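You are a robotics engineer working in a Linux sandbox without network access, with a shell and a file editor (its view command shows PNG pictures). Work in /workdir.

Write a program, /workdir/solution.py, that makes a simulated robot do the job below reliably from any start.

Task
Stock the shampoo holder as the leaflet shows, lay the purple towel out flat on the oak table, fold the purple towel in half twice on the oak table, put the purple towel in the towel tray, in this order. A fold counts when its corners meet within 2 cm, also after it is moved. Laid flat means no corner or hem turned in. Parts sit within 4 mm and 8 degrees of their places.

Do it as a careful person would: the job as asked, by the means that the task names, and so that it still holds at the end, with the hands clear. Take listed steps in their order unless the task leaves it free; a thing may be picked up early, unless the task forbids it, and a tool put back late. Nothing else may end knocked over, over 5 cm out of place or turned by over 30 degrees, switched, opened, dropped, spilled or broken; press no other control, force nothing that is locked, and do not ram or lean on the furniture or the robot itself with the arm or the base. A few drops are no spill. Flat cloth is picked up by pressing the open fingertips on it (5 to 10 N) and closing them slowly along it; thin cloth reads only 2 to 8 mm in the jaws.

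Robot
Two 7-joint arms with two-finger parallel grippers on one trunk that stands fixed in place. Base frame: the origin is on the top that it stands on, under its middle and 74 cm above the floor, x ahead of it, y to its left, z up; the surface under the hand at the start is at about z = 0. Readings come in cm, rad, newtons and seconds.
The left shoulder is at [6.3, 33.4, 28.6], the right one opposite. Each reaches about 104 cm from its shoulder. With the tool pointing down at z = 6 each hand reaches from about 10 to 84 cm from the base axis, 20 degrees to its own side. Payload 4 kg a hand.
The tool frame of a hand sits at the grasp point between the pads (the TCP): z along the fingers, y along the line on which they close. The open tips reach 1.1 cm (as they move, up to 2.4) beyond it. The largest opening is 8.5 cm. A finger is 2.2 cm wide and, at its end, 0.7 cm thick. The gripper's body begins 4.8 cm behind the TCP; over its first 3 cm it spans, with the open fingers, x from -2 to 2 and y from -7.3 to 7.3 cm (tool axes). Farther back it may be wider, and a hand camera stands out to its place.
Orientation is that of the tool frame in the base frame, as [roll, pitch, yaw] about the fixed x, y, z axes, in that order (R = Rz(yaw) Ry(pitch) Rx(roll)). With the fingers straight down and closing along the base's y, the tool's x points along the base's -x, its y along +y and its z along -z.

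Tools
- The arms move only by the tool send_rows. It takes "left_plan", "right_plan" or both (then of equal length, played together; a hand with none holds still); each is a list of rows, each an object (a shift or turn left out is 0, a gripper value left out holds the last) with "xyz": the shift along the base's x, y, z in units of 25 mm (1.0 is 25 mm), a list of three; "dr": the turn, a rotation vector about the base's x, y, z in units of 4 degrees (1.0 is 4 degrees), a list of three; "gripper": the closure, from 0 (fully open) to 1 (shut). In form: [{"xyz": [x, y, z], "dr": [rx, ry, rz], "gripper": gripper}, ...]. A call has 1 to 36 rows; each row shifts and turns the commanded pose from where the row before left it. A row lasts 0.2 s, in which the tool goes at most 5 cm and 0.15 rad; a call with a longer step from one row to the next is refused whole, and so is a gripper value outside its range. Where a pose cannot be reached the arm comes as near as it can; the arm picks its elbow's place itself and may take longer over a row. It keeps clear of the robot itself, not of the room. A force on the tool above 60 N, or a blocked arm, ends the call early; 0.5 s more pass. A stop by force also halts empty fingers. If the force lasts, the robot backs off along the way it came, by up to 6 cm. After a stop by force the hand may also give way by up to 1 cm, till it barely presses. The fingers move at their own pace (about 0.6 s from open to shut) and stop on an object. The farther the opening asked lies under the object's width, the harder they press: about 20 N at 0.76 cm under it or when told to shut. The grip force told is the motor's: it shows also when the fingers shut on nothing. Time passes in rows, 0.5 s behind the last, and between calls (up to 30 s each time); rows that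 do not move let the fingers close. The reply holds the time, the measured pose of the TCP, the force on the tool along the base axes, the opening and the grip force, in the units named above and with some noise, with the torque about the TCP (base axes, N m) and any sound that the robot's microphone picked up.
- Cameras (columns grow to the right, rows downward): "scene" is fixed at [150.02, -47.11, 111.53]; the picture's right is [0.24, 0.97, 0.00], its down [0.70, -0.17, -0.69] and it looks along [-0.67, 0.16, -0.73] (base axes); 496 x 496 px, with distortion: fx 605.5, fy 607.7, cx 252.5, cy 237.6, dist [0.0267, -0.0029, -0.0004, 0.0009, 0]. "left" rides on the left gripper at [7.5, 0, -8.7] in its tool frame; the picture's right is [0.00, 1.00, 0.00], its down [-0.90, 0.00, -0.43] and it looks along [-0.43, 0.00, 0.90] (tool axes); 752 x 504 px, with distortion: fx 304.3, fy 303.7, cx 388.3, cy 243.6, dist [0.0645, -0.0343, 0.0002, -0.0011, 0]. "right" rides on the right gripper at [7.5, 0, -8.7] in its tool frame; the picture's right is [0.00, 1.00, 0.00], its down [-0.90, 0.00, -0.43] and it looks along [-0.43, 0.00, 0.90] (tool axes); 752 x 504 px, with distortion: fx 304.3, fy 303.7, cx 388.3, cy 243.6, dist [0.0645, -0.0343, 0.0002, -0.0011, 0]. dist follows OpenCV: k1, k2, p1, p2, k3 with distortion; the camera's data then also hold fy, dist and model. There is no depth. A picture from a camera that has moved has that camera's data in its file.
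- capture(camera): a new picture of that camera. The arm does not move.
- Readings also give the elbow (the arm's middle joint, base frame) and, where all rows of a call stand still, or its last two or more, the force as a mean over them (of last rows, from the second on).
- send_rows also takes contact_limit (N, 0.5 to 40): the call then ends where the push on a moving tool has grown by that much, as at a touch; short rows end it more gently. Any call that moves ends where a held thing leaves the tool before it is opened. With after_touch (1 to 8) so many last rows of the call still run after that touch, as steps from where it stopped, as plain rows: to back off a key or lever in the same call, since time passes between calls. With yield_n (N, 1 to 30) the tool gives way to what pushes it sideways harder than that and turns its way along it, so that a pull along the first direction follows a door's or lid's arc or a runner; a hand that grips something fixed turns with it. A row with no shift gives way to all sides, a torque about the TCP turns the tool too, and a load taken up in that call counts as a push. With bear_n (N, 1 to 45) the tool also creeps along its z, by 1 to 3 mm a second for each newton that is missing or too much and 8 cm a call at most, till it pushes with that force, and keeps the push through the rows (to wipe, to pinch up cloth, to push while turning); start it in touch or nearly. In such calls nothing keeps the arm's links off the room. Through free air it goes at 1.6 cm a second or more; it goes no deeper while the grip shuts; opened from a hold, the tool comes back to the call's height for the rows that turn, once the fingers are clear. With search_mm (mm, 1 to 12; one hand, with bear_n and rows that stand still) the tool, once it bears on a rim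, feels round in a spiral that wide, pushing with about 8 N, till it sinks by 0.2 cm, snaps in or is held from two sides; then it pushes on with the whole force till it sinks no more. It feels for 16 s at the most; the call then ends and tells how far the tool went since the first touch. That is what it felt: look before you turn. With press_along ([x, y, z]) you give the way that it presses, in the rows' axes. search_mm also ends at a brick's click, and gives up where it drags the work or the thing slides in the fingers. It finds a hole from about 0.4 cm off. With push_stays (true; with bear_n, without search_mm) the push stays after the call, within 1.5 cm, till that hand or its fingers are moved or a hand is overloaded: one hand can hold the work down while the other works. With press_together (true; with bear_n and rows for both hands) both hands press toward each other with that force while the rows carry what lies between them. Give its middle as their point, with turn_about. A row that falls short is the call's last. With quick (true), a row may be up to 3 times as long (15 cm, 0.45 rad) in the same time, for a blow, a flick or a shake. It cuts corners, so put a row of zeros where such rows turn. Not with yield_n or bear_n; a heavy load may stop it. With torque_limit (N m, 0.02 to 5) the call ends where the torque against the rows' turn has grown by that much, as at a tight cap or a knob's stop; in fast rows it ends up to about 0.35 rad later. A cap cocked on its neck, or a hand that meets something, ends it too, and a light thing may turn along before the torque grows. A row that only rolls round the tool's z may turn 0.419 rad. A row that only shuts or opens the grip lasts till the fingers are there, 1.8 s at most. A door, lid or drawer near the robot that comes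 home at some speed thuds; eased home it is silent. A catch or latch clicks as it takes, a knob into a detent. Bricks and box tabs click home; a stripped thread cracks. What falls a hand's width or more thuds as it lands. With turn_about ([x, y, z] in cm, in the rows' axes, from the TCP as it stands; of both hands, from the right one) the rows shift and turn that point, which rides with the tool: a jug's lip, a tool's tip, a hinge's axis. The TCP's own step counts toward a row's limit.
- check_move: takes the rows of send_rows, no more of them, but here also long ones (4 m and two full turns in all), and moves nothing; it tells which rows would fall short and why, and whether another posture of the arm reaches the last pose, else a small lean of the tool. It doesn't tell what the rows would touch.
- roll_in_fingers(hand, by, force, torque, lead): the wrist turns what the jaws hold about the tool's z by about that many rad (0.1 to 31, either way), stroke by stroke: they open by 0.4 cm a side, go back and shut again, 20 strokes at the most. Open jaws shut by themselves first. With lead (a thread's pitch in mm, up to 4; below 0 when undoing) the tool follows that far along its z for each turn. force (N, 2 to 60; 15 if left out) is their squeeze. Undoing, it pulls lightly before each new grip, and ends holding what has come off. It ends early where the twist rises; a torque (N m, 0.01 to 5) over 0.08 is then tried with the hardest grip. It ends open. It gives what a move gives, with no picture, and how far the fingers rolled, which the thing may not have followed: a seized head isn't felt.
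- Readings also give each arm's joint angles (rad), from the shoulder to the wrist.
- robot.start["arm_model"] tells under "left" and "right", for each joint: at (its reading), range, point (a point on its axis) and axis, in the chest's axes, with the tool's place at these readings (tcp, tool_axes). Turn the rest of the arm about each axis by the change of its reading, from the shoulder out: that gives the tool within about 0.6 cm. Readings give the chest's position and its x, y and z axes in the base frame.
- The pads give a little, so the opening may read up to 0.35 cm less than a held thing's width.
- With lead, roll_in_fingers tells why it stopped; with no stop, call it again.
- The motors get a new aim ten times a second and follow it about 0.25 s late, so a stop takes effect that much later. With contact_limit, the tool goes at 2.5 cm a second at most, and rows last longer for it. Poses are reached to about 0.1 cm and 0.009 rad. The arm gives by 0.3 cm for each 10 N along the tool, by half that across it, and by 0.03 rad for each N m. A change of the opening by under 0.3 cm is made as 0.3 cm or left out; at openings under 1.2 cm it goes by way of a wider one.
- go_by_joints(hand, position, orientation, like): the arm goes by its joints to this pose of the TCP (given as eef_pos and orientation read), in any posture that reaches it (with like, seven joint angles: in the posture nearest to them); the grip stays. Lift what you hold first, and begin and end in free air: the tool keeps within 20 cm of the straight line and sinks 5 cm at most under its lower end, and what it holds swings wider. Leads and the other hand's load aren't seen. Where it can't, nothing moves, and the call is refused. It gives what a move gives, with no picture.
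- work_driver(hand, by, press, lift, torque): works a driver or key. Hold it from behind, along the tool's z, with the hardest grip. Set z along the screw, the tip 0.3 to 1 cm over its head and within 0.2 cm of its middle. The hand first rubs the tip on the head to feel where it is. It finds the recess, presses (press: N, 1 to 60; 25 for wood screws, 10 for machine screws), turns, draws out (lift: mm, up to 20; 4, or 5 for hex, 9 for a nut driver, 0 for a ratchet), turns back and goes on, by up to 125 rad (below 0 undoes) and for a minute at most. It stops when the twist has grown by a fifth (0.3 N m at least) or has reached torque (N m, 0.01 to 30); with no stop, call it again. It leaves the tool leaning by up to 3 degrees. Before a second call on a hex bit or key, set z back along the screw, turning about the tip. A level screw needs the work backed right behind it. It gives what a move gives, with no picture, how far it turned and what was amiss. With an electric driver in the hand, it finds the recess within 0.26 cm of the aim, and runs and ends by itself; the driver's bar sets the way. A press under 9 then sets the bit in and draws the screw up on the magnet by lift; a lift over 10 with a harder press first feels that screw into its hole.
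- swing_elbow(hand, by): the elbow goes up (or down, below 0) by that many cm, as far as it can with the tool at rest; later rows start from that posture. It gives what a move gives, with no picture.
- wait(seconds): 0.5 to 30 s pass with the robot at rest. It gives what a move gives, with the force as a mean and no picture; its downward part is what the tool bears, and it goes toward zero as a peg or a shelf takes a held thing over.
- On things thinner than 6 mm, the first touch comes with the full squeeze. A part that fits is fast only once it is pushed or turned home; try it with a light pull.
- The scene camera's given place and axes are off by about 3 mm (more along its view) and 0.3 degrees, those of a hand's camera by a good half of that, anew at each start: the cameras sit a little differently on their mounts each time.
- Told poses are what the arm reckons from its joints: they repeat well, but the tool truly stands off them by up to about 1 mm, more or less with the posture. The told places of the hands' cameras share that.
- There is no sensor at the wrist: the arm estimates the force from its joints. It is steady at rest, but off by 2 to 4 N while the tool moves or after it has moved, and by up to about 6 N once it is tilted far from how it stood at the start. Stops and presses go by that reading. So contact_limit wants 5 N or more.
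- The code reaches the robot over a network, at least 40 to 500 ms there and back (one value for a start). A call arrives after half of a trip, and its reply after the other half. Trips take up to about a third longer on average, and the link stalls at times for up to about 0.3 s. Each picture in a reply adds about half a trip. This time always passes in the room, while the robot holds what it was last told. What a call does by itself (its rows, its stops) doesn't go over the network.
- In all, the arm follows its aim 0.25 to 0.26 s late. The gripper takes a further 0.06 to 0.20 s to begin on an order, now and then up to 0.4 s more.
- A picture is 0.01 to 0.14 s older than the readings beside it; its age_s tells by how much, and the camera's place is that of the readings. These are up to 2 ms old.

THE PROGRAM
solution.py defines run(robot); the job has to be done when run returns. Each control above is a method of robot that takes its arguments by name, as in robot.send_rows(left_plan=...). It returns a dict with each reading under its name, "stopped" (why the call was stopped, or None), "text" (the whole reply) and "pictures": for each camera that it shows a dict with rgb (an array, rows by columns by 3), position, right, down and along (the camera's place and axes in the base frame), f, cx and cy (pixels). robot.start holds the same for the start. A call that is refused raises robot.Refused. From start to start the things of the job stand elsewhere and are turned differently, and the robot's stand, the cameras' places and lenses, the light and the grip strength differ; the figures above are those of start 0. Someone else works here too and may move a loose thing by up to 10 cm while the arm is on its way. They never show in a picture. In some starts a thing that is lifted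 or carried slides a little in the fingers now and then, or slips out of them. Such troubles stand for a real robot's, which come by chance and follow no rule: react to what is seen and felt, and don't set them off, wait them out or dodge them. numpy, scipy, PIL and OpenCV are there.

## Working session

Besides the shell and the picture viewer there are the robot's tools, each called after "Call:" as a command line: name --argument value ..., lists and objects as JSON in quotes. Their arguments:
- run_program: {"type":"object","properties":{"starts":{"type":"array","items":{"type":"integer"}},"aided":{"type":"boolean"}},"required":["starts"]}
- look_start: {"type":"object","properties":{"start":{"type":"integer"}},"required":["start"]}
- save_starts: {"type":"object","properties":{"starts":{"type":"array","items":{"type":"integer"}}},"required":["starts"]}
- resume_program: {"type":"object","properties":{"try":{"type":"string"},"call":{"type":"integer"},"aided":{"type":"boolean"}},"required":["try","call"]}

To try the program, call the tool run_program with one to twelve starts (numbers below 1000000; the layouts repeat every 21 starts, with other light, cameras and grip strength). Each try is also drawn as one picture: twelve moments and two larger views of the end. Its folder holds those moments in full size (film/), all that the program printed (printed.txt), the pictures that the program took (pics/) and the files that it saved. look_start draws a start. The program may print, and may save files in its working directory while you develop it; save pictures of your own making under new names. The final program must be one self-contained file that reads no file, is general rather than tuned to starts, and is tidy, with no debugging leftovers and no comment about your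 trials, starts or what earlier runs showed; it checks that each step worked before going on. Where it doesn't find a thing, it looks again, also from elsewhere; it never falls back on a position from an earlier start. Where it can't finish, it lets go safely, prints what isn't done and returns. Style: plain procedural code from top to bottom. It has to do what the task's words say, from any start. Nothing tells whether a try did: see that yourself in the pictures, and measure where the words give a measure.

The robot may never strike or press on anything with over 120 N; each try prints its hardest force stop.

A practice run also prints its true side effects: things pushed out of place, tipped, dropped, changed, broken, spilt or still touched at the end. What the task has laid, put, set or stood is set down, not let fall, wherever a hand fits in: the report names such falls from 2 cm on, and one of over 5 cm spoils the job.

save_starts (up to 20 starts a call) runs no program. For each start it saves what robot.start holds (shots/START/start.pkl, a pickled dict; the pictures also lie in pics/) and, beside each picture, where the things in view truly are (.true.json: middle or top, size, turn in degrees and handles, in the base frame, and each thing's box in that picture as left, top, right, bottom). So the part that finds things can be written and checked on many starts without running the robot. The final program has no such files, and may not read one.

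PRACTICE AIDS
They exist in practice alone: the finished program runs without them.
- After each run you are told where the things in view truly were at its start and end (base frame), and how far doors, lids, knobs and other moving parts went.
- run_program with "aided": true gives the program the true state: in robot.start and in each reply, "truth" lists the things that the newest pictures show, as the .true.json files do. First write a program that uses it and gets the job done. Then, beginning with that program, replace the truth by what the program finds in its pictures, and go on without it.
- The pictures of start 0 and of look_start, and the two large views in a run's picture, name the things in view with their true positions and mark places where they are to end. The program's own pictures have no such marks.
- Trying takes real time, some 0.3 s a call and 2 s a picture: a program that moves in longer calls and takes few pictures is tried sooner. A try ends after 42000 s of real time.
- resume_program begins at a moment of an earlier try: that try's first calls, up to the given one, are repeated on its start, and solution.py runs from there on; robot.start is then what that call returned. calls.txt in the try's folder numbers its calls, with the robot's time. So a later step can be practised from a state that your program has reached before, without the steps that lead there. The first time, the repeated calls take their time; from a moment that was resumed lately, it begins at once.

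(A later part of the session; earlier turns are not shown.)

```bash
cd /workdir && for s in 75 76 80 81; do echo "=== $s"; sed -n '/STOCKED/,$p' runs/026_start$s/log.txt | grep -v shot | cut -c1-260; done
```

```text
=== 75
[266] STOCKED
[266] spread [0.16, 32.09, 32.21, 1.47]
[273] towel [59.28, -3.94, 0.36] [28.55, 17.08] area 0.297 1 T [[64.2, -1.7, 0.3], [71.9, -8.1, 1.2], [70.1, -8.3, 4.8], [45.5, -8.7, 0.7]] open 0.29 top 5.9 gaps 01:10.0 32:24.6 03:20.0 12:1.8 02:8.9 13:26.4
[273] sizes [[8.49, 15.66], [6.76, 11.4]] 0.69 tray -36.68
[273] STAGE -1
[273] tips [(0.27, [64.3, -11.3]), (0.44, [75.6, -5.8]), (0.25, [71.1, 2.3]), (0.81, [64.5, 7.4]), (0.62, [46.4, 0.9]), (0.89, [45.6, -8.7]), (0.19, [52.3, -10.0])]
[273] pairs [] inf
[273] drag -33.9
[287]    elbow [-7.7, -9.6, 2.7] [-2.8, -4.0, 0.4] 1.8
[288] pinch left [45.8, -6.9] [0.99, -0.15] tilt -0.0 shift -0.1 1.0
[296]    shut True -0.1 0.4 [-0.4, -0.1, -0.6]
[313]    laid [0.4] T [[25.8, 33.4, 0.3], [35.7, 57.1, 0.3], [33.4, 20.8, 0.3], [30.5, 9.5, 1.0]] open 0.53 top 3.3 gaps 01:25.7 32:11.7 03:24.4 12:36.4 02:14.7 13:47.9
[318] towel [31.72, 32.72, 1.48] [48.63, 17.84] area 0.546 1 T [[25.8, 33.4, 0.3], [35.7, 57.1, 0.3], [33.4, 20.8, 0.3], [28.8, 8.3, 0.3]] open 0.54 top 3.2 gaps 01:25.7 32:13.3 03:25.3 12:36.4 02:14.7 13:49.3
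[318] sizes [[16.5, 39.47], [6.0, 5.87]] 0.712 tray -30.74
[318] STAGE -1
[318] tips [(0.52, [38.6, 12.7]), (0.89, [35.6, 57.1]), (0.3, [22.4, 31.5]), (0.89, [29.0, 8.3])]
[318] pairs [(0.75, [38.6, 12.7], [35.6, 57.1]), (0.41, [35.6, 57.1], [29.0, 8.3])] -18.2
[328]    elbow [-9.5, 5.8, 3.0] [-4.1, 2.6, 0.5] 1.8
[328] pinch right [38.6, 14.5] [-1.0, 0.01] tilt -0.0 shift -0.1 1.0
[336]    shut True -0.1 0.48 [0.0, -0.3, 0.3]
[341] pinch left [36.8, 55.7] [-0.77, -0.64] tilt 0.2 shift -0.35 1.0
[347]    shut True -0.1 0.44 [1.0, -0.7, -1.7]
[352]    hang [[-1.7, -0.1, 0.1], [0.6, 0.0, -0.2]] T [[17.1, 47.5, 5.7], [18.7, 52.5, 28.7], [16.4, 14.5, 18.0], [15.8, 10.7, 21.4]] open 0.22 top 30.8 gaps 01:5.2 32:3.8 03:36.8 12:38.1 02:33.0 13:41.9
[354]    taut True 41.7 [[-1.2, -1.2, -0.7], [-0.2, -0.7, 0.9]] T [[16.9, 47.6, 6.5], [18.8, 54.9, 28.7], [16.3, 15.0, 17.5], [15.2, 8.2, 21.2]] open 0.18 top 30.7 gaps 01:7.5 32:6.9 03:39.4 12:40.0 02:32.6 13:46.8
[360]    laid [0.4, 0.48] T [[21.6, 47.6, 0.3], [44.7, 51.9, 0.5], [29.9, 13.8, 0.3], [33.1, 5.9, 0.3]] open 0.64 top 2.7
[372] towel [38.18, 29.46, 1.77] [43.7, 25.41] area 0.667 1 T [[21.6, 47.5, 0.3], [46.7, 52.3, 0.3], [29.1, 14.3, 0.3], [31.9, 5.9, 0.3]] open 0.67 top 2.7
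[372] sizes [[40.76, 15.36], [11.09, 25.13]] 0.68 tray -31.65
[372] STAGE -1
[372] tips [(0.96, [32.1, 5.8]), (0.68, [42.2, 8.7]), (0.54, [46.6, 53.2]), (0.88, [21.5, 47.5])]
[372] pairs [(1.24, [32.1, 5.8], [21.5, 47.5]), (0.74, [42.2, 8.7], [21.5, 47.5]), (0.33, [32.1, 5.8], [46.6, 53.2]), (0.25, [42.2, 8.7], [46.6, 53.2])] -28.8
[383] pinch right [31.6, 7.6] [0.96, 0.28] tilt -0.0 shift 0.05 1.0
[390]    shut True -0.1 0.4 [0.5, -0.3, -0.6]
[393] pinch left [21.9, 45.8] [0.98, 0.2] tilt -0.4 shift 0.15 1.0
[400]    shut True -0.1 0.4 [-1.3, -2.0, 0.8]
[404]    hang [[-0.6, -0.9, 0.1], [0.0, -0.1, -0.4]] T [[18.5, 54.7, 29.7], [21.7, 55.7, 6.5], [18.3, 13.0, 6.0], [14.6, 14.9, 29.8]] open 0.2 top 31.1 gaps 01:3.4 32:4.2 03:40.0 12:42.8 02:41.7 13:41.4
[407]    > 213 stopped in row 8 (left hand): the force on the tool changed by as much as was asked; the commanded pose now lies on the row's line, as far along as the tool got
[407]    taut False 40.7 [[-0.1, -5.1, -2.1], [1.0, 2.1, -0.6]] T [[18.8, 56.6, 29.6], [19.5, 56.2, 6.1], [15.6, 12.9, 6.0], [14.5, 12.9, 29.9]] open 0.09 top 31.1 gaps 01:0.8 32:1.1 03:43.9 12:43.5 02:43.8 13:43.6
[412]    laid [0.4, 0.32] T [[44.5, 53.7, 1.7], [21.9, 56.1, 0.7], [17.2, 12.8, 0.3], [40.3, 10.7, 1.6]] open 0.92 top 3.1
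[424]    elbow [-4.6, 8.6, 1.6] [-2.4, 4.8, 0.5] 1.6
[430] towel [32.33, 33.22, 1.47] [43.84, 27.0] area 1.019 2 T [[47.8, 53.3, 1.4], [21.9, 56.1, 0.7], [17.2, 12.8, 0.3], [43.3, 10.5, 1.3]] open 1.0 top 1.5
[430] sizes [[43.69, 43.28], [26.39, 26.4]] 0.974 tray -35.98
[430] flat? [[43.4, 26.24], [43.65, 26.43]] -0.33 [0.94, 0.9, 0.86, 0.85]
[430] STAGE 0
[430] flat? [[43.4, 26.24], [43.65, 26.43]] -0.33 [0.94, 0.9, 0.86, 0.85]
[430] plan 0.8 ['right', 'left']
[437] pinch right [43.7, 12.1] [-0.99, 0.1] tilt -0.0 shift -0.15 1.0
[444]    shut True -0.1 0.48 [-0.3, -0.2, 0.0]
[447] pinch left [47.7, 51.7] [-0.99, 0.1] tilt -0.0 shift -0.3 1.0
[454]    shut True -0.1 0.36 [-1.0, -2.3, -1.8]
[456]    left behind 0.0 1.0 0.48 T [[40.7, 54.1, 8.4], [22.2, 56.1, 0.6], [17.5, 12.8, 0.3], [36.4, 11.9, 8.7]] open 0.77 top 8.9
[456]    left behind 0.0 1.0 0.36 T [[40.6, 54.1, 8.4], [22.2, 56.1, 0.6], [17.5, 12.8, 0.3], [36.4, 11.8, 8.7]] open 0.77 top 8.9
[460]    laid [0.48, 0.36] T [[24.2, 55.3, 2.5], [22.5, 56.0, 0.9], [17.3, 12.8, 0.3], [19.8, 13.1, 2.8]] open 0.52 top 3.6 gaps 01:1.8 32:2.5 03:42.4 12:43.5 02:43.1 13:43.0
[474] towel [25.95, 33.66, 1.46] [44.12, 13.66] area 0.502 1 T [[22.8, 55.8, 1.3], [22.3, 56.0, 0.7], [17.7, 12.8, 0.3], [17.3, 12.8, 0.8]] open 0.52 top 2.0 gaps 01:0.5 32:0.4 03:43.4 12:43.4 02:43.3 13:43.5
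[474] sizes [[43.47, 43.97], [13.05, 12.95]] 0.941 tray -36.04
[474] STAGE 1
[474] plan 2.3 ['left']
[479] pinch left [23.4, 11.9] [0.12, 0.99] tilt -0.0 shift -0.15 1.0
[485]    shut True -0.3 0.6 [0.0, -0.9, -0.6]
[488]    left behind 0.0 1.0 0.56 T [[22.6, 55.3, 1.3], [22.1, 55.5, 0.7], [19.7, 22.9, 10.8], [19.0, 21.2, 11.1]] open 0.41 top 13.9 gaps 01:0.5 32:1.8 03:34.3 12:32.7 02:32.5 13:34.4
[493]    laid [0.56] T [[22.5, 55.6, 1.1], [22.1, 55.8, 0.6], [22.7, 50.4, 3.7], [21.9, 50.3, 4.7]] open 0.26 top 6.0 gaps 01:0.4 32:0.8 03:5.3 12:5.4 02:5.2 13:5.5
[500]    elbow [7.5, -8.5, 0.9] [5.3, -5.3, 0.4] 1.4
[500] towel [27.28, 44.91, 1.47] [22.55, 13.7] area 0.254 1 T [[22.5, 55.5, 1.0], [22.0, 55.8, 0.5], [22.0, 49.3, 2.0], [21.7, 56.6, 2.1]] open 0.27 top 4.9 gaps 01:0.6 32:7.3 03:1.4 12:6.5 02:6.2 13:0.9
[500] sizes [[22.3, 21.14], [13.2, 13.55]] 0.93 tray -33.85
[500] STAGE 2
[504] tray [67.88, 35.54, 1.57] [67.94, 35.64, 1.57] 0.99 [[68.0, 35.5, 1.1], ('tilt', 0), ('foot_top_z', [0.0, 2.2])]
[504] plan 0.5 ['left']
[508] pinch left [28.4, 55.9] [-0.1, -1.0] tilt -0.0 shift 0.1 1.0
[516]    shut True -0.35 1.64 [0.3, 3.8, 13.5]
[519]    left behind 0.0 1.0 1.24 T [[22.0, 42.9, 19.4], [23.8, 45.5, 15.7], [22.5, 39.1, 12.3], [21.1, 42.5, 20.5]] open 0.1 top 20.9 gaps 01:3.2 32:3.7 03:1.0 12:6.5 02:3.8 13:4.0
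[527]    laid [1.2] T [[74.4, 40.8, 5.7], [76.4, 40.3, 2.3], [68.3, 38.9, 2.4], [74.1, 42.1, 7.1]] open 0.22 top 7.8 gaps 01:2.1 32:6.6 03:1.3 12:8.2 02:6.4 13:2.9
[533] towel [67.18, 35.77, 0.05] [22.5, 13.43] area 0.253 1 T [[77.2, 41.0, 1.3], [77.1, 41.2, 0.7], [68.2, 40.6, 2.5], [78.0, 42.4, 2.0]] open 0.25 top 5.6 gaps 01:0.2 32:10.0 03:1.6 12:8.9 02:9.0 13:1.5
[533] sizes [[22.34, 21.51], [13.33, 13.01]] 0.947 tray 2.21
[533] STAGE 3
[538] DONE T [[77.2, 41.0, 1.3], [77.1, 41.2, 0.7], [68.2, 40.6, 2.5], [78.0, 42.4, 2.0]] open 0.25 top 5.6 gaps 01:0.2 32:10.0 03:1.6 12:8.9 02:9.0 13:1.5
=== 76
[288] STOCKED
[288] spread [0.16, 30.66, 39.51, 1.58]
[299] towel [58.91, 14.14, 0.33] [29.04, 17.36] area 0.311 1 T [[64.0, 16.2, 0.3], [70.8, 10.0, 1.8], [69.2, 9.5, 4.8], [44.6, 10.6, 0.7]] open 0.3 top 5.8 gaps 01:9.2 32:24.6 03:20.2 12:1.7 02:8.5 13:26.2
[299] sizes [[13.67, 16.8], [6.45, 11.45]] 0.697 tray -28.88
[299] STAGE -1
[299] tips [(0.26, [61.1, 6.3]), (0.12, [69.3, 8.9]), (0.55, [75.1, 12.5]), (0.25, [70.1, 21.2]), (0.66, [64.2, 25.4]), (0.72, [46.2, 19.2]), (0.92, [44.7, 10.4])]
[299] pairs [] inf
[299] drag -35.8
[308] pinch left [45.0, 12.1] [0.98, -0.2] tilt -0.0 shift -0.1 1.0
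[316]    shut True -0.1 0.43 [0.8, -0.1, 0.9]
[331]    laid [0.43] T [[40.9, 29.9, 0.3], [22.1, 18.3, 0.3], [34.2, 43.5, 0.3], [29.8, 62.0, 3.2]] open 0.46 top 4.1 gaps 01:22.1 32:19.0 03:34.0 12:28.0 02:15.2 13:44.4
[337] towel [31.07, 39.8, 1.57] [46.14, 19.45] area 0.491 1 T [[40.9, 29.9, 0.3], [22.1, 18.3, 0.3], [34.2, 43.5, 0.3], [30.4, 63.0, 0.3]] open 0.48 top 4.2 gaps 01:22.1 32:19.9 03:34.7 12:28.0 02:15.2 13:45.5
[337] sizes [[25.97, 12.41], [4.93, 5.37]] 0.619 tray -32.11
[337] STAGE -1
[337] tips [(0.51, [22.5, 16.2]), (0.34, [34.2, 19.0]), (0.95, [41.0, 29.7]), (0.25, [37.8, 43.3]), (0.79, [30.4, 63.2]), (0.49, [26.2, 60.1]), (0.19, [22.6, 40.8])]
[337] pairs [(0.87, [41.0, 29.7], [30.4, 63.2]), (0.59, [41.0, 29.7], [26.2, 60.1]), (0.48, [22.5, 16.2], [26.2, 60.1]), (0.42, [34.2, 19.0], [30.4, 63.2])] -17.0
[348] pinch right [39.5, 30.7] [-0.53, -0.85] tilt -0.0 shift 0.0 1.0
[356]    shut True -0.1 0.48 [-0.3, 0.9, 1.5]
[362] pinch left [31.5, 61.7] [-0.83, -0.56] tilt -0.0 shift -0.2 1.0
[369]    shut True -0.1 0.48 [0.0, 0.1, -0.1]
[374]    hang [[0.9, 0.6, -1.4], [0.0, -1.6, 0.8]] T [[15.4, 22.8, 28.7], [13.3, 22.0, 7.1], [15.0, 58.0, 5.8], [15.1, 56.5, 29.1]] open 0.23 top 31.4 gaps 01:2.2 32:1.5 03:33.7 12:36.0 02:35.2 13:34.5
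[380]    > 184 stopped in row 17 (right hand): the force on the tool changed by as much as was asked; the commanded pose now lies on the row's line, as far along as the tool got
[380]    taut False 40.9 [[0.4, -3.7, 0.5], [-0.2, 2.4, 1.9]] T [[15.5, 18.1, 28.7], [15.9, 18.0, 7.0], [13.8, 60.5, 5.6], [15.1, 61.3, 29.1]] open 0.1 top 31.5 gaps 01:0.4 32:1.5 03:43.2 12:42.6 02:42.4 13:43.3
[386]    laid [0.48, 0.48] T [[41.4, 17.7, 1.0], [17.9, 17.8, 0.3], [17.4, 60.9, 1.0], [40.9, 61.2, 1.1]] open 0.93 top 2.4
[400] towel [30.54, 39.72, 1.58] [44.29, 26.86] area 1.013 1 T [[44.0, 18.5, 0.3], [17.9, 17.8, 0.3], [17.5, 60.9, 1.0], [43.7, 61.5, 0.3]] open 1.0 top 1.2
[400] sizes [[43.36, 43.89], [26.39, 26.4]] 0.963 tray -36.28
[400] flat? [[43.91, 26.43], [43.57, 26.19]] -1.02 [0.87, 0.86, 0.83, 0.78]
[400] STAGE 0
[400] flat? [[43.91, 26.43], [43.57, 26.19]] -1.02 [0.87, 0.86, 0.83, 0.78]
[400] plan 0.6 ['right', 'left']
[408] pinch right [44.1, 20.0] [-1.0, -0.01] tilt -0.0 shift -0.1 1.0
[417]    shut True -0.1 0.48 [0.2, -0.4, -0.1]
[421] pinch left [43.8, 60.3] [-1.0, -0.01] tilt -0.0 shift -0.1 1.0
[430]    shut True -0.1 0.48 [0.4, 0.0, 0.5]
[431]    left behind 0.0 1.0 0.48 T [[37.0, 18.5, 6.9], [18.4, 17.5, 0.3], [17.6, 61.1, 1.0], [36.4, 61.3, 7.0]] open 0.81 top 8.4
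[431]    left behind 0.0 1.0 0.48 T [[37.0, 18.5, 6.9], [18.4, 17.5, 0.3], [17.6, 61.1, 1.0], [36.4, 61.3, 7.0]] open 0.8 top 8.4
[437]    laid [0.48, 0.48] T [[20.6, 17.9, 1.2], [18.2, 17.5, 0.3], [17.6, 61.1, 1.0], [20.0, 60.0, 1.2]] open 0.49 top 3.3 gaps 01:2.4 32:2.6 03:42.1 12:43.6 02:43.3 13:42.5
[457] towel [23.72, 39.47, 1.6] [44.97, 13.85] area 0.506 2 T [[17.8, 17.8, 2.1], [18.4, 17.5, 0.3], [17.5, 61.1, 0.5], [16.8, 60.3, 2.3]] open 0.51 top 2.3 gaps 01:0.7 32:1.1 03:42.5 12:43.6 02:43.3 13:42.8
[457] sizes [[43.2, 44.75], [13.28, 12.93]] 0.919 tray -37.04
[457] STAGE 1
[457] plan 7.2 ['left']
[463] pinch left [23.2, 61.0] [0.03, -1.0] tilt -0.0 shift -0.15 1.0
[471]    shut True -0.3 1.03 [0.0, 0.6, 0.0]
[474]    left behind 0.0 1.0 1.0 T [[17.8, 18.2, 2.1], [18.3, 17.9, 0.3], [18.8, 52.7, 11.7], [17.6, 52.4, 13.2]] open 0.4 top 14.5 gaps 01:0.6 32:1.2 03:34.2 12:34.8 02:34.5 13:34.5
[480]    laid [1.0] T [[17.4, 18.2, 1.7], [18.3, 17.8, 0.3], [19.1, 23.8, 3.8], [18.3, 23.4, 5.8]] open 0.26 top 5.8 gaps 01:1.0 32:0.9 03:5.3 12:6.1 02:5.9 13:5.6
[493] towel [23.61, 27.2, 1.6] [22.74, 13.74] area 0.263 2 T [[17.3, 18.1, 0.7], [18.4, 17.8, 0.3], [18.0, 17.2, 2.0], [17.3, 16.1, 0.7]] open 0.28 top 3.9 gaps 01:1.1 32:1.3 03:2.0 12:0.7 02:1.1 13:2.0
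[493] sizes [[22.51, 21.74], [13.41, 13.63]] 0.954 tray -36.93
[493] STAGE 2
[505] tray [67.91, 45.66, 1.57] [68.16, 45.5, 1.58] 1.0 [[68.0, 45.5, 1.1], ('tilt', 0), ('foot_top_z', [0.0, 2.2])]
[505] plan 19.7 ['left']
[510] pinch left [23.9, 16.0] [-0.03, 1.0] tilt -0.2 shift 0.05 1.0
[518]    shut True -0.35 1.84 [1.5, -2.4, 7.2]
[522]    left behind 0.0 1.0 1.73 T [[17.4, 29.1, 18.0], [18.4, 28.8, 16.6], [18.1, 33.1, 21.6], [17.9, 28.0, 18.4]] open 0.08 top 21.6 gaps 01:1.0 32:5.1 03:1.2 12:4.3 02:4.1 13:0.9
[531]    laid [1.56] T [[75.7, 40.4, 2.2], [75.7, 41.5, 1.5], [70.7, 39.8, 6.2], [76.8, 41.0, 3.7]] open 0.23 top 8.3 gaps 01:1.1 32:6.2 03:1.3 12:5.3 02:5.0 13:1.2
[537] towel [67.52, 46.55, 3.06] [23.05, 14.17] area 0.273 1 T [[76.6, 39.7, 1.0], [76.6, 40.8, 0.7], [76.9, 39.4, 2.7], [78.3, 39.3, 0.7]] open 0.28 top 3.7 gaps 01:1.1 32:1.4 03:1.7 12:1.4 02:0.4 13:2.3
[537] sizes [[22.91, 22.01], [13.66, 13.51]] 0.946 tray 1.44
[537] STAGE 3
[542] DONE T [[76.6, 39.7, 1.0], [76.6, 40.8, 0.7], [76.9, 39.4, 2.7], [78.3, 39.3, 0.7]] open 0.28 top 3.7 gaps 01:1.1 32:1.4 03:1.7 12:1.4 02:0.4 13:2.3
=== 80
[221] STOCKED
[221] spread [0.0, 42.45, -11.03, 2.26]
[228] towel [37.69, -12.75, 0.91] [29.06, 17.73] area 0.311 1 T [[40.5, -8.2, 0.3], [50.1, -10.2, 2.3], [48.8, -10.6, 5.2], [28.0, -23.7, 0.8]] open 0.3 top 5.9 gaps 01:9.8 32:24.6 03:19.9 12:1.4 02:8.6 13:25.9
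[228] sizes [[4.63, 16.1], [6.51, 12.0]] 0.684 tray -33.33
[228] STAGE -1
[228] tips [(0.94, [28.1, -24.0]), (0.34, [43.2, -18.4]), (0.63, [52.9, -6.2]), (0.19, [44.7, -1.0]), (0.79, [35.9, -0.3]), (0.65, [24.1, -15.1])]
[228] pairs [] inf
[228] drag -36.4
[232] pinch right [29.8, -23.3] [-0.38, 0.92] tilt -0.2 shift -0.1 1.0
[238]    shut True -0.1 0.44 [0.8, -1.1, 0.5]
[252]    laid [0.44] T [[42.2, -7.2, 0.3], [22.7, 3.2, 1.4], [50.6, -11.1, 0.4], [56.5, -28.5, 0.9]] open 0.4 top 3.7 gaps 01:22.1 32:18.4 03:25.7 12:31.4 02:9.3 13:46.3
[257] towel [42.37, -10.04, 2.42] [47.35, 15.61] area 0.412 1 T [[42.2, -7.1, 0.3], [22.7, 3.2, 1.4], [50.6, -11.1, 0.3], [57.3, -28.9, 0.3]] open 0.41 top 3.7 gaps 01:22.1 32:19.0 03:26.5 12:31.4 02:9.3 13:47.2
[257] sizes [[43.13, 12.99], [1.64, 3.85]] 0.631 tray -50.68
[257] STAGE -1
[257] tips [(0.72, [56.9, -29.9]), (0.34, [58.2, -24.6]), (0.26, [45.4, -2.1]), (0.44, [23.0, 3.1]), (0.21, [51.5, -28.5])]
[257] pairs [(0.3, [58.2, -24.6], [23.0, 3.1]), (0.29, [56.9, -29.9], [45.4, -2.1]), (0.27, [23.0, 3.1], [51.5, -28.5]), (0.26, [56.9, -29.9], [23.0, 3.1])] -7.5
[265]    elbow [-8.6, -6.2, 1.7] [-4.9, -3.8, 0.6] 1.5
[266] pinch left [25.0, 2.7] [-0.17, -0.98] tilt -0.0 shift -0.35 1.0
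[273]    shut True -0.1 0.72 [1.6, 1.9, 2.5]
[276] pinch right [57.1, -23.2] [-0.81, -0.59] tilt -0.0 shift -0.05 1.0
[282]    shut True -0.1 0.48 [0.9, 0.6, -0.3]
[286]    hang [[1.4, -0.2, -1.0], [0.6, 0.4, -1.2]] T [[30.3, -5.5, 8.4], [17.2, -5.1, 29.7], [42.2, -29.2, 12.6], [45.1, -38.8, 28.0]] open 0.31 top 31.3 gaps 01:13.1 32:10.0 03:36.4 12:34.7 02:26.5 13:43.8
[289]    taut True 41.5 [[1.6, 0.3, -0.4], [0.0, 1.8, 0.9]] T [[27.6, -8.1, 8.0], [16.1, -3.3, 29.8], [41.5, -29.3, 13.2], [46.3, -40.5, 27.7]] open 0.24 top 31.4 gaps 01:12.5 32:12.2 03:37.4 12:36.3 02:25.4 13:47.9
[294]    laid [0.64, 0.48] T [[31.3, -5.5, 0.3], [36.3, 12.8, 1.7], [47.6, -25.1, 0.3], [66.2, -24.2, 0.3]] open 0.52 top 3.3 gaps 01:19.0 32:18.6 03:39.6 12:39.5 02:25.5 13:47.6
[299]    elbow [-6.0, -7.7, 1.5] [-3.3, -4.5, 0.5] 1.4
[305] towel [44.5, -10.49, 2.26] [48.39, 20.75] area 0.565 1 T [[30.9, -5.4, 0.3], [36.6, 13.7, 0.3], [47.6, -25.1, 0.3], [64.7, -25.4, 0.3]] open 0.56 top 2.9
[305] sizes [[3.15, 11.98], [8.56, 5.51]] 0.637 tray -53.26
[305] STAGE -1
[305] tips [(0.63, [64.5, -25.9]), (0.24, [64.8, -18.4]), (0.22, [36.0, 13.5]), (0.52, [27.2, -5.3]), (0.91, [47.7, -25.2])]
[305] pairs [(0.48, [64.5, -25.9], [27.2, -5.3]), (0.34, [36.0, 13.5], [47.7, -25.2]), (0.26, [64.8, -18.4], [27.2, -5.3])] -11.9
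[314] pinch left [28.3, -6.7] [0.77, 0.64] tilt -0.0 shift 0.35 1.0
[322]    shut True -0.1 0.48 [1.1, -0.6, -0.9]
[325] pinch right [62.7, -25.1] [0.41, 0.91] tilt -0.0 shift -0.15 1.0
[332]    shut True -0.1 0.48 [0.3, -0.2, 0.9]
[336]    hang [[1.0, -0.8, -0.6], [0.5, 0.1, -0.2]] T [[19.7, -7.8, 29.0], [12.4, -4.4, 10.5], [42.2, -35.1, 5.5], [43.1, -36.3, 29.7]] open 0.18 top 31.3 gaps 01:8.1 32:1.5 03:36.9 12:42.8 02:35.4 13:44.3
[339]    > 198 stopped in row 8 (right hand): the force on the tool changed by as much as was asked; the commanded pose now lies on the row's line, as far along as the tool got
[339]    taut False 40.5 [[2.2, -2.0, -0.4], [-0.8, 2.3, 0.4]] T [[18.7, -6.5, 29.0], [13.6, -3.0, 9.9], [42.8, -33.2, 6.0], [44.4, -37.7, 29.7]] open 0.12 top 31.2 gaps 01:6.2 32:4.8 03:40.4 12:42.0 02:36.0 13:46.4
[344]    laid [0.48, 0.44] T [[38.8, 9.6, 0.7], [20.0, 2.1, 0.3], [45.1, -33.4, 0.3], [64.3, -21.0, 1.6]] open 0.85 top 3.6
[354] towel [43.75, -8.91, 2.18] [44.36, 26.62] area 0.994 1 T [[43.1, 15.2, 1.1], [20.6, 2.2, 0.3], [45.1, -33.4, 0.3], [67.1, -19.3, 0.5]] open 0.99 top 1.1
[354] sizes [[43.19, 42.69], [26.22, 25.22]] 0.953 tray -50.96
[354] flat? [[43.01, 26.23], [42.77, 26.2]] 2.29 [0.9, 0.87, 0.84, 0.67]
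[354] STAGE -1
[354] tips [(0.84, [45.2, -33.6]), (0.67, [67.4, -19.7]), (0.87, [43.1, 15.5]), (0.9, [20.8, 1.8])]
[354] pairs [(1.05, [45.2, -33.6], [20.8, 1.8]), (0.9, [67.4, -19.7], [43.1, 15.5]), (0.44, [45.2, -33.6], [43.1, 15.5]), (0.39, [67.4, -19.7], [20.8, 1.8])] -25.7
[362] pinch left [21.7, 0.3] [0.85, 0.52] tilt -0.0 shift 0.0 1.0
[369]    shut True -0.1 0.44 [1.1, -0.2, -1.3]
[372] pinch right [44.1, -32.1] [0.82, 0.57] tilt -0.0 shift -0.1 1.0
[378]    shut True -0.1 0.44 [-0.8, 0.3, 0.3]
[382]    hang [[1.8, 0.7, -0.2], [0.5, 1.8, 0.9]] T [[18.7, -3.4, 6.3], [17.4, -4.9, 29.2], [43.0, -36.3, 29.0], [45.0, -35.4, 5.9]] open 0.2 top 30.6 gaps 01:2.0 32:2.2 03:41.4 12:40.5 02:40.9 13:41.1
[384]    > 221 stopped in row 8 (right hand): the force on the tool changed by as much as was asked; the commanded pose now lies on the row's line, as far along as the tool got
[384]    taut False 40.9 [[2.9, -2.6, -0.2], [-2.6, 3.3, 0.0]] T [[19.3, -2.8, 6.3], [16.3, -3.4, 29.1], [44.3, -37.9, 28.9], [44.9, -36.6, 5.6]] open 0.09 top 30.5 gaps 01:3.1 32:1.4 03:42.4 12:44.4 02:43.1 13:43.8
[390]    laid [0.44, 0.44] T [[18.9, -2.2, 0.3], [36.3, 12.8, 0.9], [64.2, -21.2, 0.9], [46.4, -35.7, 0.3]] open 0.92 top 2.4
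[403] towel [42.6, -10.8, 2.26] [44.05, 27.24] area 1.023 2 T [[18.9, -2.2, 0.3], [39.1, 14.7, 1.2], [66.5, -19.1, 1.5], [46.4, -35.7, 0.3]] open 1.0 top 1.5
[403] sizes [[43.55, 43.52], [26.5, 26.62]] 0.964 tray -50.67
[403] flat? [[43.61, 26.4], [43.82, 26.47]] -0.12 [0.93, 0.89, 0.89, 0.88]
[403] STAGE 0
[403] flat? [[43.61, 26.4], [43.82, 26.47]] -0.12 [0.93, 0.89, 0.89, 0.88]
[403] plan 0.0 ['left', 'right']
[411] pinch left [20.0, -3.6] [0.77, 0.64] tilt -0.0 shift 0.0 1.0
[418]    shut True -0.1 0.44 [0.7, 0.1, -1.8]
[421] pinch right [45.5, -34.5] [0.77, 0.64] tilt -0.0 shift -0.35 1.0
[427]    shut True -0.1 0.44 [-0.1, -0.2, -0.4]
[428]    left behind 0.0 1.0 0.44 T [[24.4, 2.3, 7.1], [38.9, 14.6, 1.2], [66.5, -19.1, 1.5], [51.8, -30.9, 6.9]] open 0.79 top 8.4
[428]    left behind 0.0 1.0 0.44 T [[24.4, 2.3, 7.1], [38.9, 14.6, 1.2], [66.5, -19.1, 1.5], [51.8, -30.9, 6.9]] open 0.79 top 8.5
[432]    laid [0.44, 0.44] T [[37.2, 13.1, 1.5], [39.2, 14.7, 1.3], [66.6, -19.0, 1.6], [64.7, -20.4, 1.2]] open 0.49 top 3.2 gaps 01:2.6 32:2.4 03:43.3 12:43.4 02:43.5 13:43.4
[445] towel [48.11, -6.19, 2.26] [44.55, 14.22] area 0.514 2 T [[39.6, 14.8, 2.2], [39.3, 14.8, 0.5], [66.8, -18.9, 0.9], [66.9, -18.5, 2.2]] open 0.51 top 2.3 gaps 01:0.3 32:0.4 03:43.1 12:43.5 02:43.3 13:43.3
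[445] sizes [[44.43, 43.53], [13.45, 13.35]] 0.917 tray -50.65
[445] STAGE 1
[445] plan 1.1 ['right']
[449] pinch right [34.3, 10.6] [0.64, -0.77] tilt -0.0 shift -0.1 1.0
[456]    shut True -0.3 1.04 [-0.6, 0.6, 1.8]
[459]    left behind 0.0 1.0 1.04 T [[45.9, 6.9, 14.7], [42.9, 8.1, 12.4], [66.6, -18.7, 0.9], [66.6, -18.3, 2.2]] open 0.4 top 14.7 gaps 01:3.2 32:0.4 03:32.6 12:35.8 02:32.9 13:35.5
[464]    laid [1.04] T [[64.2, -15.1, 5.0], [61.7, -14.4, 3.5], [66.8, -18.9, 0.6], [67.1, -18.3, 1.7]] open 0.26 top 5.4 gaps 01:2.6 32:0.7 03:4.3 12:6.8 02:4.6 13:6.7
[468] towel [55.53, -15.37, 2.31] [22.4, 13.53] area 0.258 1 T [[67.9, -19.1, 1.4], [67.0, -18.4, 2.0], [66.8, -18.8, 0.3], [67.2, -18.2, 0.8]] open 0.27 top 3.7 gaps 01:1.1 32:0.7 03:1.1 12:0.4 02:1.1 13:0.3
[468] sizes [[21.98, 22.33], [13.41, 13.17]] 0.963 tray -51.24
[468] STAGE 2
[472] tray [16.37, 15.95, 2.36] [15.92, 16.46, 2.36] 0.97 [[15.9, 16.6, 1.1], ('tilt', 0), ('foot_top_z', [0.0, 2.2])]
[472] plan 0.8 ['right']
[476] pinch right [63.0, -23.6] [-0.67, 0.74] tilt -0.0 shift -0.05 1.0
[483]    shut True -0.35 1.56 [2.3, -2.9, 8.3]
[486]    left behind 0.0 1.0 1.27 T [[58.4, -9.3, 20.5], [56.8, -7.8, 20.5], [57.6, -11.6, 15.6], [58.7, -11.5, 17.2]] open 0.09 top 21.5 gaps 01:2.2 32:1.1 03:2.2 12:3.9 02:2.4 13:4.2
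[495]    laid [1.27] T [[16.2, 7.9, 7.6], [17.4, 9.0, 6.9], [13.6, 8.0, 2.2], [14.0, 7.2, 3.0]] open 0.22 top 8.1 gaps 01:1.6 32:0.9 03:2.3 12:3.9 02:2.6 13:3.8
[503]    elbow [-2.8, 14.5, 1.8] [-0.6, 7.0, 0.4] 1.7
[510]    elbow [5.4, 9.6, 0.9] [4.2, 6.7, 0.5] 1.2
[513]    elbow [11.2, 10.1, 1.4] [7.3, 5.2, 0.5] 1.5
[513] towel [16.39, 16.98, 0.8] [22.6, 13.5] area 0.257 1 T [[13.4, 4.3, 1.8], [14.4, 5.3, 2.4], [13.9, 6.1, 0.7], [13.7, 5.1, 1.3]] open 0.26 top 4.0 gaps 01:1.4 32:1.0 03:0.9 12:0.9 02:1.9 13:0.7
[513] sizes [[22.0, 22.47], [13.44, 13.14]] 0.954 tray 2.44
[513] STAGE 3
[520] DONE T [[13.4, 4.3, 1.8], [14.4, 5.3, 2.4], [13.9, 6.1, 0.7], [13.7, 5.1, 1.3]] open 0.26 top 4.0 gaps 01:1.4 32:1.0 03:0.9 12:0.9 02:1.9 13:0.7
=== 81
[280] STOCKED
[280] spread [0.0, 42.84, -10.78, 2.27]
[287] towel [34.65, -10.37, 0.35] [30.8, 17.19] area 0.303 1 T [[38.9, -8.8, 0.3], [48.5, -11.6, 3.7], [44.6, -15.1, 3.6], [19.3, -13.9, 0.7]] open 0.3 top 6.6 gaps 01:10.0 32:25.3 03:20.3 12:5.2 02:8.5 13:29.3
[287] sizes [[6.99, 14.58], [5.9, 8.12]] 0.648 tray -32.89
[287] STAGE -1
[287] tips [(0.29, [37.6, -18.6]), (0.23, [45.1, -14.9]), (0.53, [50.0, -12.1]), (0.42, [50.9, -8.3]), (0.69, [38.2, 0.4]), (0.77, [21.8, -5.7]), (0.91, [19.4, -14.0])]
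[287] pairs [] inf
[287] drag -34.9
[295] pinch right [19.9, -12.3] [0.95, -0.32] tilt -0.2 shift -0.1 1.0
[303]    shut True -0.1 0.48 [0.2, -1.1, -0.1]
[317]    laid [0.45] T [[58.0, -16.7, 0.3], [51.2, -22.1, 0.3], [47.9, -4.3, 0.3], [27.7, 6.1, 2.8]] open 0.41 top 4.6 gaps 01:8.7 32:22.7 03:37.9 12:18.1 02:16.0 13:36.7
[323] towel [42.88, -10.05, 2.15] [45.78, 17.39] area 0.42 1 T [[58.0, -16.7, 0.3], [51.2, -22.1, 0.3], [47.9, -4.3, 0.3], [27.2, 4.5, 3.9]] open 0.41 top 4.5 gaps 01:8.7 32:22.5 03:37.4 12:18.1 02:16.0 13:35.8
[323] sizes [[23.36, 19.55], [6.2, 1.99]] 0.597 tray -48.62
[323] STAGE -1
[323] tips [(0.71, [52.7, -31.5]), (0.89, [58.0, -16.7]), (0.91, [49.1, -3.3]), (0.24, [29.4, 7.1]), (0.21, [26.5, 5.1])]
[323] pairs [(0.35, [58.0, -16.7], [29.4, 7.1]), (0.32, [58.0, -16.7], [26.5, 5.1]), (0.21, [52.7, -31.5], [29.4, 7.1]), (0.2, [52.7, -31.5], [26.5, 5.1])] -8.6
[332]    elbow [-8.0, -7.3, 1.9] [-4.1, -4.0, 0.5] 1.7
[333] pinch left [30.9, 6.1] [-0.56, -0.83] tilt -0.0 shift 0.55 1.0
[341]    shut True -0.1 0.48 [0.1, -1.1, -2.2]
[344] pinch right [56.1, -16.3] [-0.24, -0.97] tilt -0.0 shift -0.05 1.0
[351]    shut True -0.1 0.45 [0.0, -0.1, -0.2]
[356]    hang [[0.5, -1.8, -1.8], [0.6, -1.3, -0.8]] T [[43.2, -35.0, 29.0], [45.1, -34.5, 5.9], [19.4, -7.3, 12.2], [18.0, -5.8, 32.0]] open 0.23 top 33.1 gaps 01:2.0 32:2.1 03:38.6 12:37.4 02:36.5 13:39.5
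[360]    > 181 stopped in row 13 (right hand): the force on the tool changed by as much as was asked; the commanded pose now lies on the row's line, as far along as the tool got
[360]    taut False 39.4 [[2.9, -2.0, -1.9], [-1.2, 2.7, -0.3]] T [[45.0, -37.2, 29.0], [43.9, -35.3, 5.5], [17.9, -5.6, 12.1], [16.6, -3.8, 32.3]] open 0.15 top 33.1 gaps 01:2.2 32:2.2 03:43.8 12:39.5 02:41.6 13:41.7
[366]    laid [0.45, 0.45] T [[64.7, -20.2, 1.0], [47.4, -32.5, 0.4], [24.8, 2.1, 0.3], [36.6, 12.6, 4.1]] open 0.73 top 4.9
[376] towel [43.28, -9.06, 2.26] [44.06, 24.58] area 0.815 1 T [[66.3, -17.9, 0.3], [47.3, -32.4, 0.4], [24.5, 1.7, 0.3], [37.2, 13.4, 2.1]] open 0.79 top 3.1
[376] sizes [[9.78, 43.43], [24.19, 10.98]] 0.851 tray -49.14
[376] STAGE -1
[376] tips [(0.57, [47.9, -33.9]), (0.83, [66.4, -18.2]), (0.27, [38.0, 14.3]), (0.75, [23.6, 2.8])]
[376] pairs [(0.71, [47.9, -33.9], [23.6, 2.8]), (0.44, [66.4, -18.2], [38.0, 14.3]), (0.35, [66.4, -18.2], [23.6, 2.8]), (0.22, [47.9, -33.9], [38.0, 14.3])] -17.7
[386]    elbow [-9.1, -4.7, 1.8] [-4.6, -2.6, 0.5] 1.7
[386] pinch left [24.7, 0.9] [0.87, 0.49] tilt -0.0 shift -0.15 1.0
[393]    shut True -0.1 0.45 [0.1, -1.4, -2.0]
[396] pinch right [46.7, -32.2] [0.81, 0.58] tilt -0.0 shift -0.2 1.0
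[404]    shut True -0.1 0.87 [0.6, 0.3, -0.4]
[408]    hang [[1.6, 1.4, -1.6], [-0.4, 0.3, 0.2]] T [[45.5, -36.4, 7.8], [42.7, -35.0, 29.2], [18.9, -6.5, 28.9], [18.8, -2.8, 5.6]] open 0.2 top 30.8 gaps 01:3.1 32:3.7 03:42.9 12:37.1 02:40.0 13:40.1
[411]    > 205 stopped in row 8 (left hand): the force on the tool changed by as much as was asked; the commanded pose now lies on the row's line, as far along as the tool got
[411]    taut False 41.0 [[1.8, -2.6, 0.3], [-1.7, 2.1, -0.3]] T [[44.1, -37.5, 7.1], [43.9, -36.4, 28.9], [17.4, -4.9, 29.0], [17.1, -3.4, 5.6]] open 0.09 top 30.6 gaps 01:1.1 32:1.5 03:43.5 12:41.2 02:42.1 13:42.5
[416]    laid [0.45, 0.87] T [[48.1, -34.2, 1.0], [63.5, -19.5, 1.0], [37.4, 11.5, 0.8], [19.4, -1.1, 0.3]] open 0.87 top 2.7
[427] towel [42.86, -9.11, 2.31] [44.12, 26.95] area 1.012 1 T [[48.1, -34.2, 1.1], [67.4, -16.0, 0.9], [37.4, 15.0, 0.7], [19.3, -1.2, 0.3]] open 1.0 top 1.7
[427] sizes [[43.66, 43.34], [26.76, 24.98]] 0.963 tray -48.59
[427] flat? [[43.82, 26.66], [43.17, 24.56]] -0.01 [0.95, 0.93, 0.87, 0.82]
[427] STAGE -1
[427] tips [(0.95, [48.0, -34.3]), (0.93, [67.5, -16.1]), (0.82, [37.7, 15.1]), (0.87, [19.3, -1.2])]
[427] pairs [(1.18, [67.5, -16.1], [37.7, 15.1]), (1.17, [48.0, -34.3], [19.3, -1.2]), (0.4, [67.5, -16.1], [19.3, -1.2]), (0.31, [48.0, -34.3], [37.7, 15.1])] -29.4
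[434] pinch left [39.0, 14.0] [-0.65, -0.76] tilt -0.0 shift 0.2 1.0
[441]    shut True -0.1 0.39 [1.9, -2.2, -3.0]
[445] pinch right [66.3, -14.7] [-0.74, -0.67] tilt -0.0 shift 0.0 1.0
[452]    shut True -0.1 0.36 [-0.1, 0.1, 0.1]
[457]    hang [[0.9, 0.5, -0.5], [0.2, 0.1, -1.1]] T [[46.2, -35.6, 4.6], [43.7, -35.8, 30.8], [17.9, -5.1, 29.1], [17.2, -3.4, 5.8]] open 0.21 top 30.8 gaps 01:2.5 32:1.8 03:43.3 12:40.1 02:41.6 13:41.9
[460]    > 227 stopped in row 8 (left hand): the force on the tool changed by as much as was asked; the commanded pose now lies on the row's line, as far along as the tool got
[460]    taut False 40.7 [[2.8, -4.5, -2.4], [-2.7, 1.7, 0.1]] T [[43.1, -37.9, 4.9], [44.9, -37.3, 30.9], [16.8, -3.6, 29.3], [16.1, -3.7, 5.7]] open 0.09 top 30.9 gaps 01:1.9 32:0.7 03:43.6 12:43.9 02:43.2 13:44.3
[466]    laid [0.39, 0.36] T [[46.1, -35.9, 1.0], [64.5, -20.4, 2.8], [36.7, 12.8, 1.0], [18.4, -2.0, 0.3]] open 0.97 top 2.8
[476] towel [42.07, -10.73, 2.26] [44.03, 26.72] area 1.011 1 T [[46.1, -35.9, 1.1], [66.2, -19.0, 0.7], [38.6, 14.2, 0.3], [18.4, -2.0, 0.3]] open 1.0 top 1.1
[476] sizes [[43.87, 43.74], [26.33, 26.07]] 0.972 tray -49.81
[476] flat? [[43.89, 26.3], [43.93, 25.97]] -0.08 [0.97, 0.92, 0.8, 0.73]
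[476] STAGE 0
[476] flat? [[43.89, 26.3], [43.93, 25.97]] -0.08 [0.97, 0.92, 0.8, 0.73]
[476] plan 0.0 ['left', 'right']
[485]    elbow [-11.7, -3.7, 2.6] [-4.7, -1.6, 0.5] 1.8
[485] pinch left [19.5, -3.2] [0.78, 0.63] tilt -0.0 shift -0.4 1.0
[492]    shut True -0.1 0.48 [0.7, -1.5, -0.4]
[496] pinch right [44.9, -34.5] [0.78, 0.63] tilt -0.0 shift -0.65 1.0
[503]    shut True -0.1 0.28 [-0.3, 1.7, 0.5]
[504]    left behind 0.0 1.0 0.48 T [[51.0, -30.5, 8.5], [65.8, -19.6, 0.7], [38.5, 14.3, 0.3], [24.1, 2.4, 7.0]] open 0.75 top 8.6
[504]    left behind 0.0 1.0 0.28 T [[51.0, -30.5, 8.6], [65.8, -19.6, 0.7], [38.5, 14.3, 0.3], [24.1, 2.4, 7.0]] open 0.75 top 8.6
[509]    laid [0.48, 0.28] T [[63.7, -20.1, 2.8], [65.8, -19.6, 0.8], [38.6, 14.2, 0.3], [36.6, 12.7, 1.2]] open 0.51 top 2.9 gaps 01:2.2 32:2.5 03:42.5 12:43.4 02:42.5 13:43.5
[519] towel [46.35, -6.48, 2.22] [44.11, 13.46] area 0.497 1 T [[64.2, -20.0, 1.3], [64.7, -20.6, 0.6], [38.5, 14.4, 0.3], [38.2, 14.2, 2.2]] open 0.51 top 2.2 gaps 01:0.8 32:0.4 03:43.0 12:43.7 02:42.9 13:43.7
[519] sizes [[43.24, 43.68], [12.95, 13.07]] 0.946 tray -49.46
[519] STAGE 1
[519] plan 1.4 ['right']
[524] pinch right [33.4, 10.7] [0.6, -0.8] tilt -0.0 shift 0.0 1.0
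[531]    shut True -0.3 0.56 [0.8, -0.6, 0.8]
[533]    left behind 0.0 1.0 0.48 T [[64.2, -19.7, 1.3], [64.7, -20.3, 0.6], [43.2, 6.2, 10.2], [41.7, 7.5, 11.5]] open 0.41 top 13.3 gaps 01:0.8 32:2.0 03:35.3 12:34.1 02:33.3 13:36.1
[539]    laid [0.48] T [[64.3, -19.6, 1.1], [64.8, -20.3, 0.5], [60.4, -17.2, 2.2], [60.5, -16.6, 4.8]] open 0.26 top 5.3 gaps 01:0.9 32:0.6 03:4.8 12:5.4 02:4.6 13:5.7
[544] towel [53.0, -15.13, 2.18] [22.63, 13.46] area 0.251 1 T [[64.3, -19.4, 1.0], [64.7, -20.1, 0.3], [61.3, -18.1, 2.0], [64.4, -21.0, 1.7]] open 0.26 top 3.6 gaps 01:0.8 32:4.2 03:1.6 12:3.9 02:3.3 13:0.9
[544] sizes [[20.88, 22.56], [13.31, 13.16]] 0.933 tray -49.75
[544] STAGE 2
[548] tray [16.75, 15.99, 2.36] [15.83, 16.62, 2.35] 0.97 [[15.9, 16.6, 1.1], ('tilt', 0), ('foot_top_z', [0.0, 2.2])]
[548] plan 0.8 ['right']
[553] pinch right [59.3, -24.1] [-0.57, 0.82] tilt -0.0 shift -0.25 1.0
[561]    shut True -0.35 1.32 [2.9, 0.6, 12.0]
[564]    left behind 0.0 1.0 1.29 T [[56.9, -10.9, 17.5], [56.4, -12.0, 16.5], [52.1, -6.4, 18.2], [56.0, -9.8, 20.9]] open 0.11 top 21.1 gaps 01:1.2 32:5.2 03:1.4 12:7.1 02:6.6 13:2.2
[574]    laid [1.23] T [[13.3, 6.7, 2.7], [12.5, 7.0, 1.5], [17.5, 12.3, 5.5], [14.5, 7.5, 7.3]] open 0.22 top 7.9 gaps 01:0.9 32:5.7 03:1.4 12:7.3 02:7.0 13:2.1
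[584]    elbow [-6.1, 20.3, 3.9] [-0.5, 6.8, 0.4] 2.5
[595]    elbow [9.5, 8.2, 1.0] [7.2, 5.5, 0.6] 1.4
[595] towel [15.54, 17.03, 0.8] [23.39, 14.1] area 0.254 1 T [[13.9, 5.1, 1.2], [13.3, 5.1, 0.7], [14.9, 7.0, 3.2], [11.9, 4.7, 1.5]] open 0.26 top 4.2 gaps 01:0.6 32:3.8 03:2.0 12:2.5 02:2.1 13:1.5
[595] sizes [[20.96, 23.28], [13.35, 12.72]] 0.872 tray 2.59
[595] STAGE 3
[597]    elbow [7.2, 5.5, 0.6] [6.4, 4.6, 0.4] 2.1
[602] DONE T [[13.9, 5.1, 1.2], [13.3, 5.1, 0.7], [14.9, 7.0, 3.2], [11.9, 4.7, 1.5]] open 0.26 top 4.2 gaps 01:0.6 32:3.8 03:2.0 12:2.5 02:2.1 13:1.5
```

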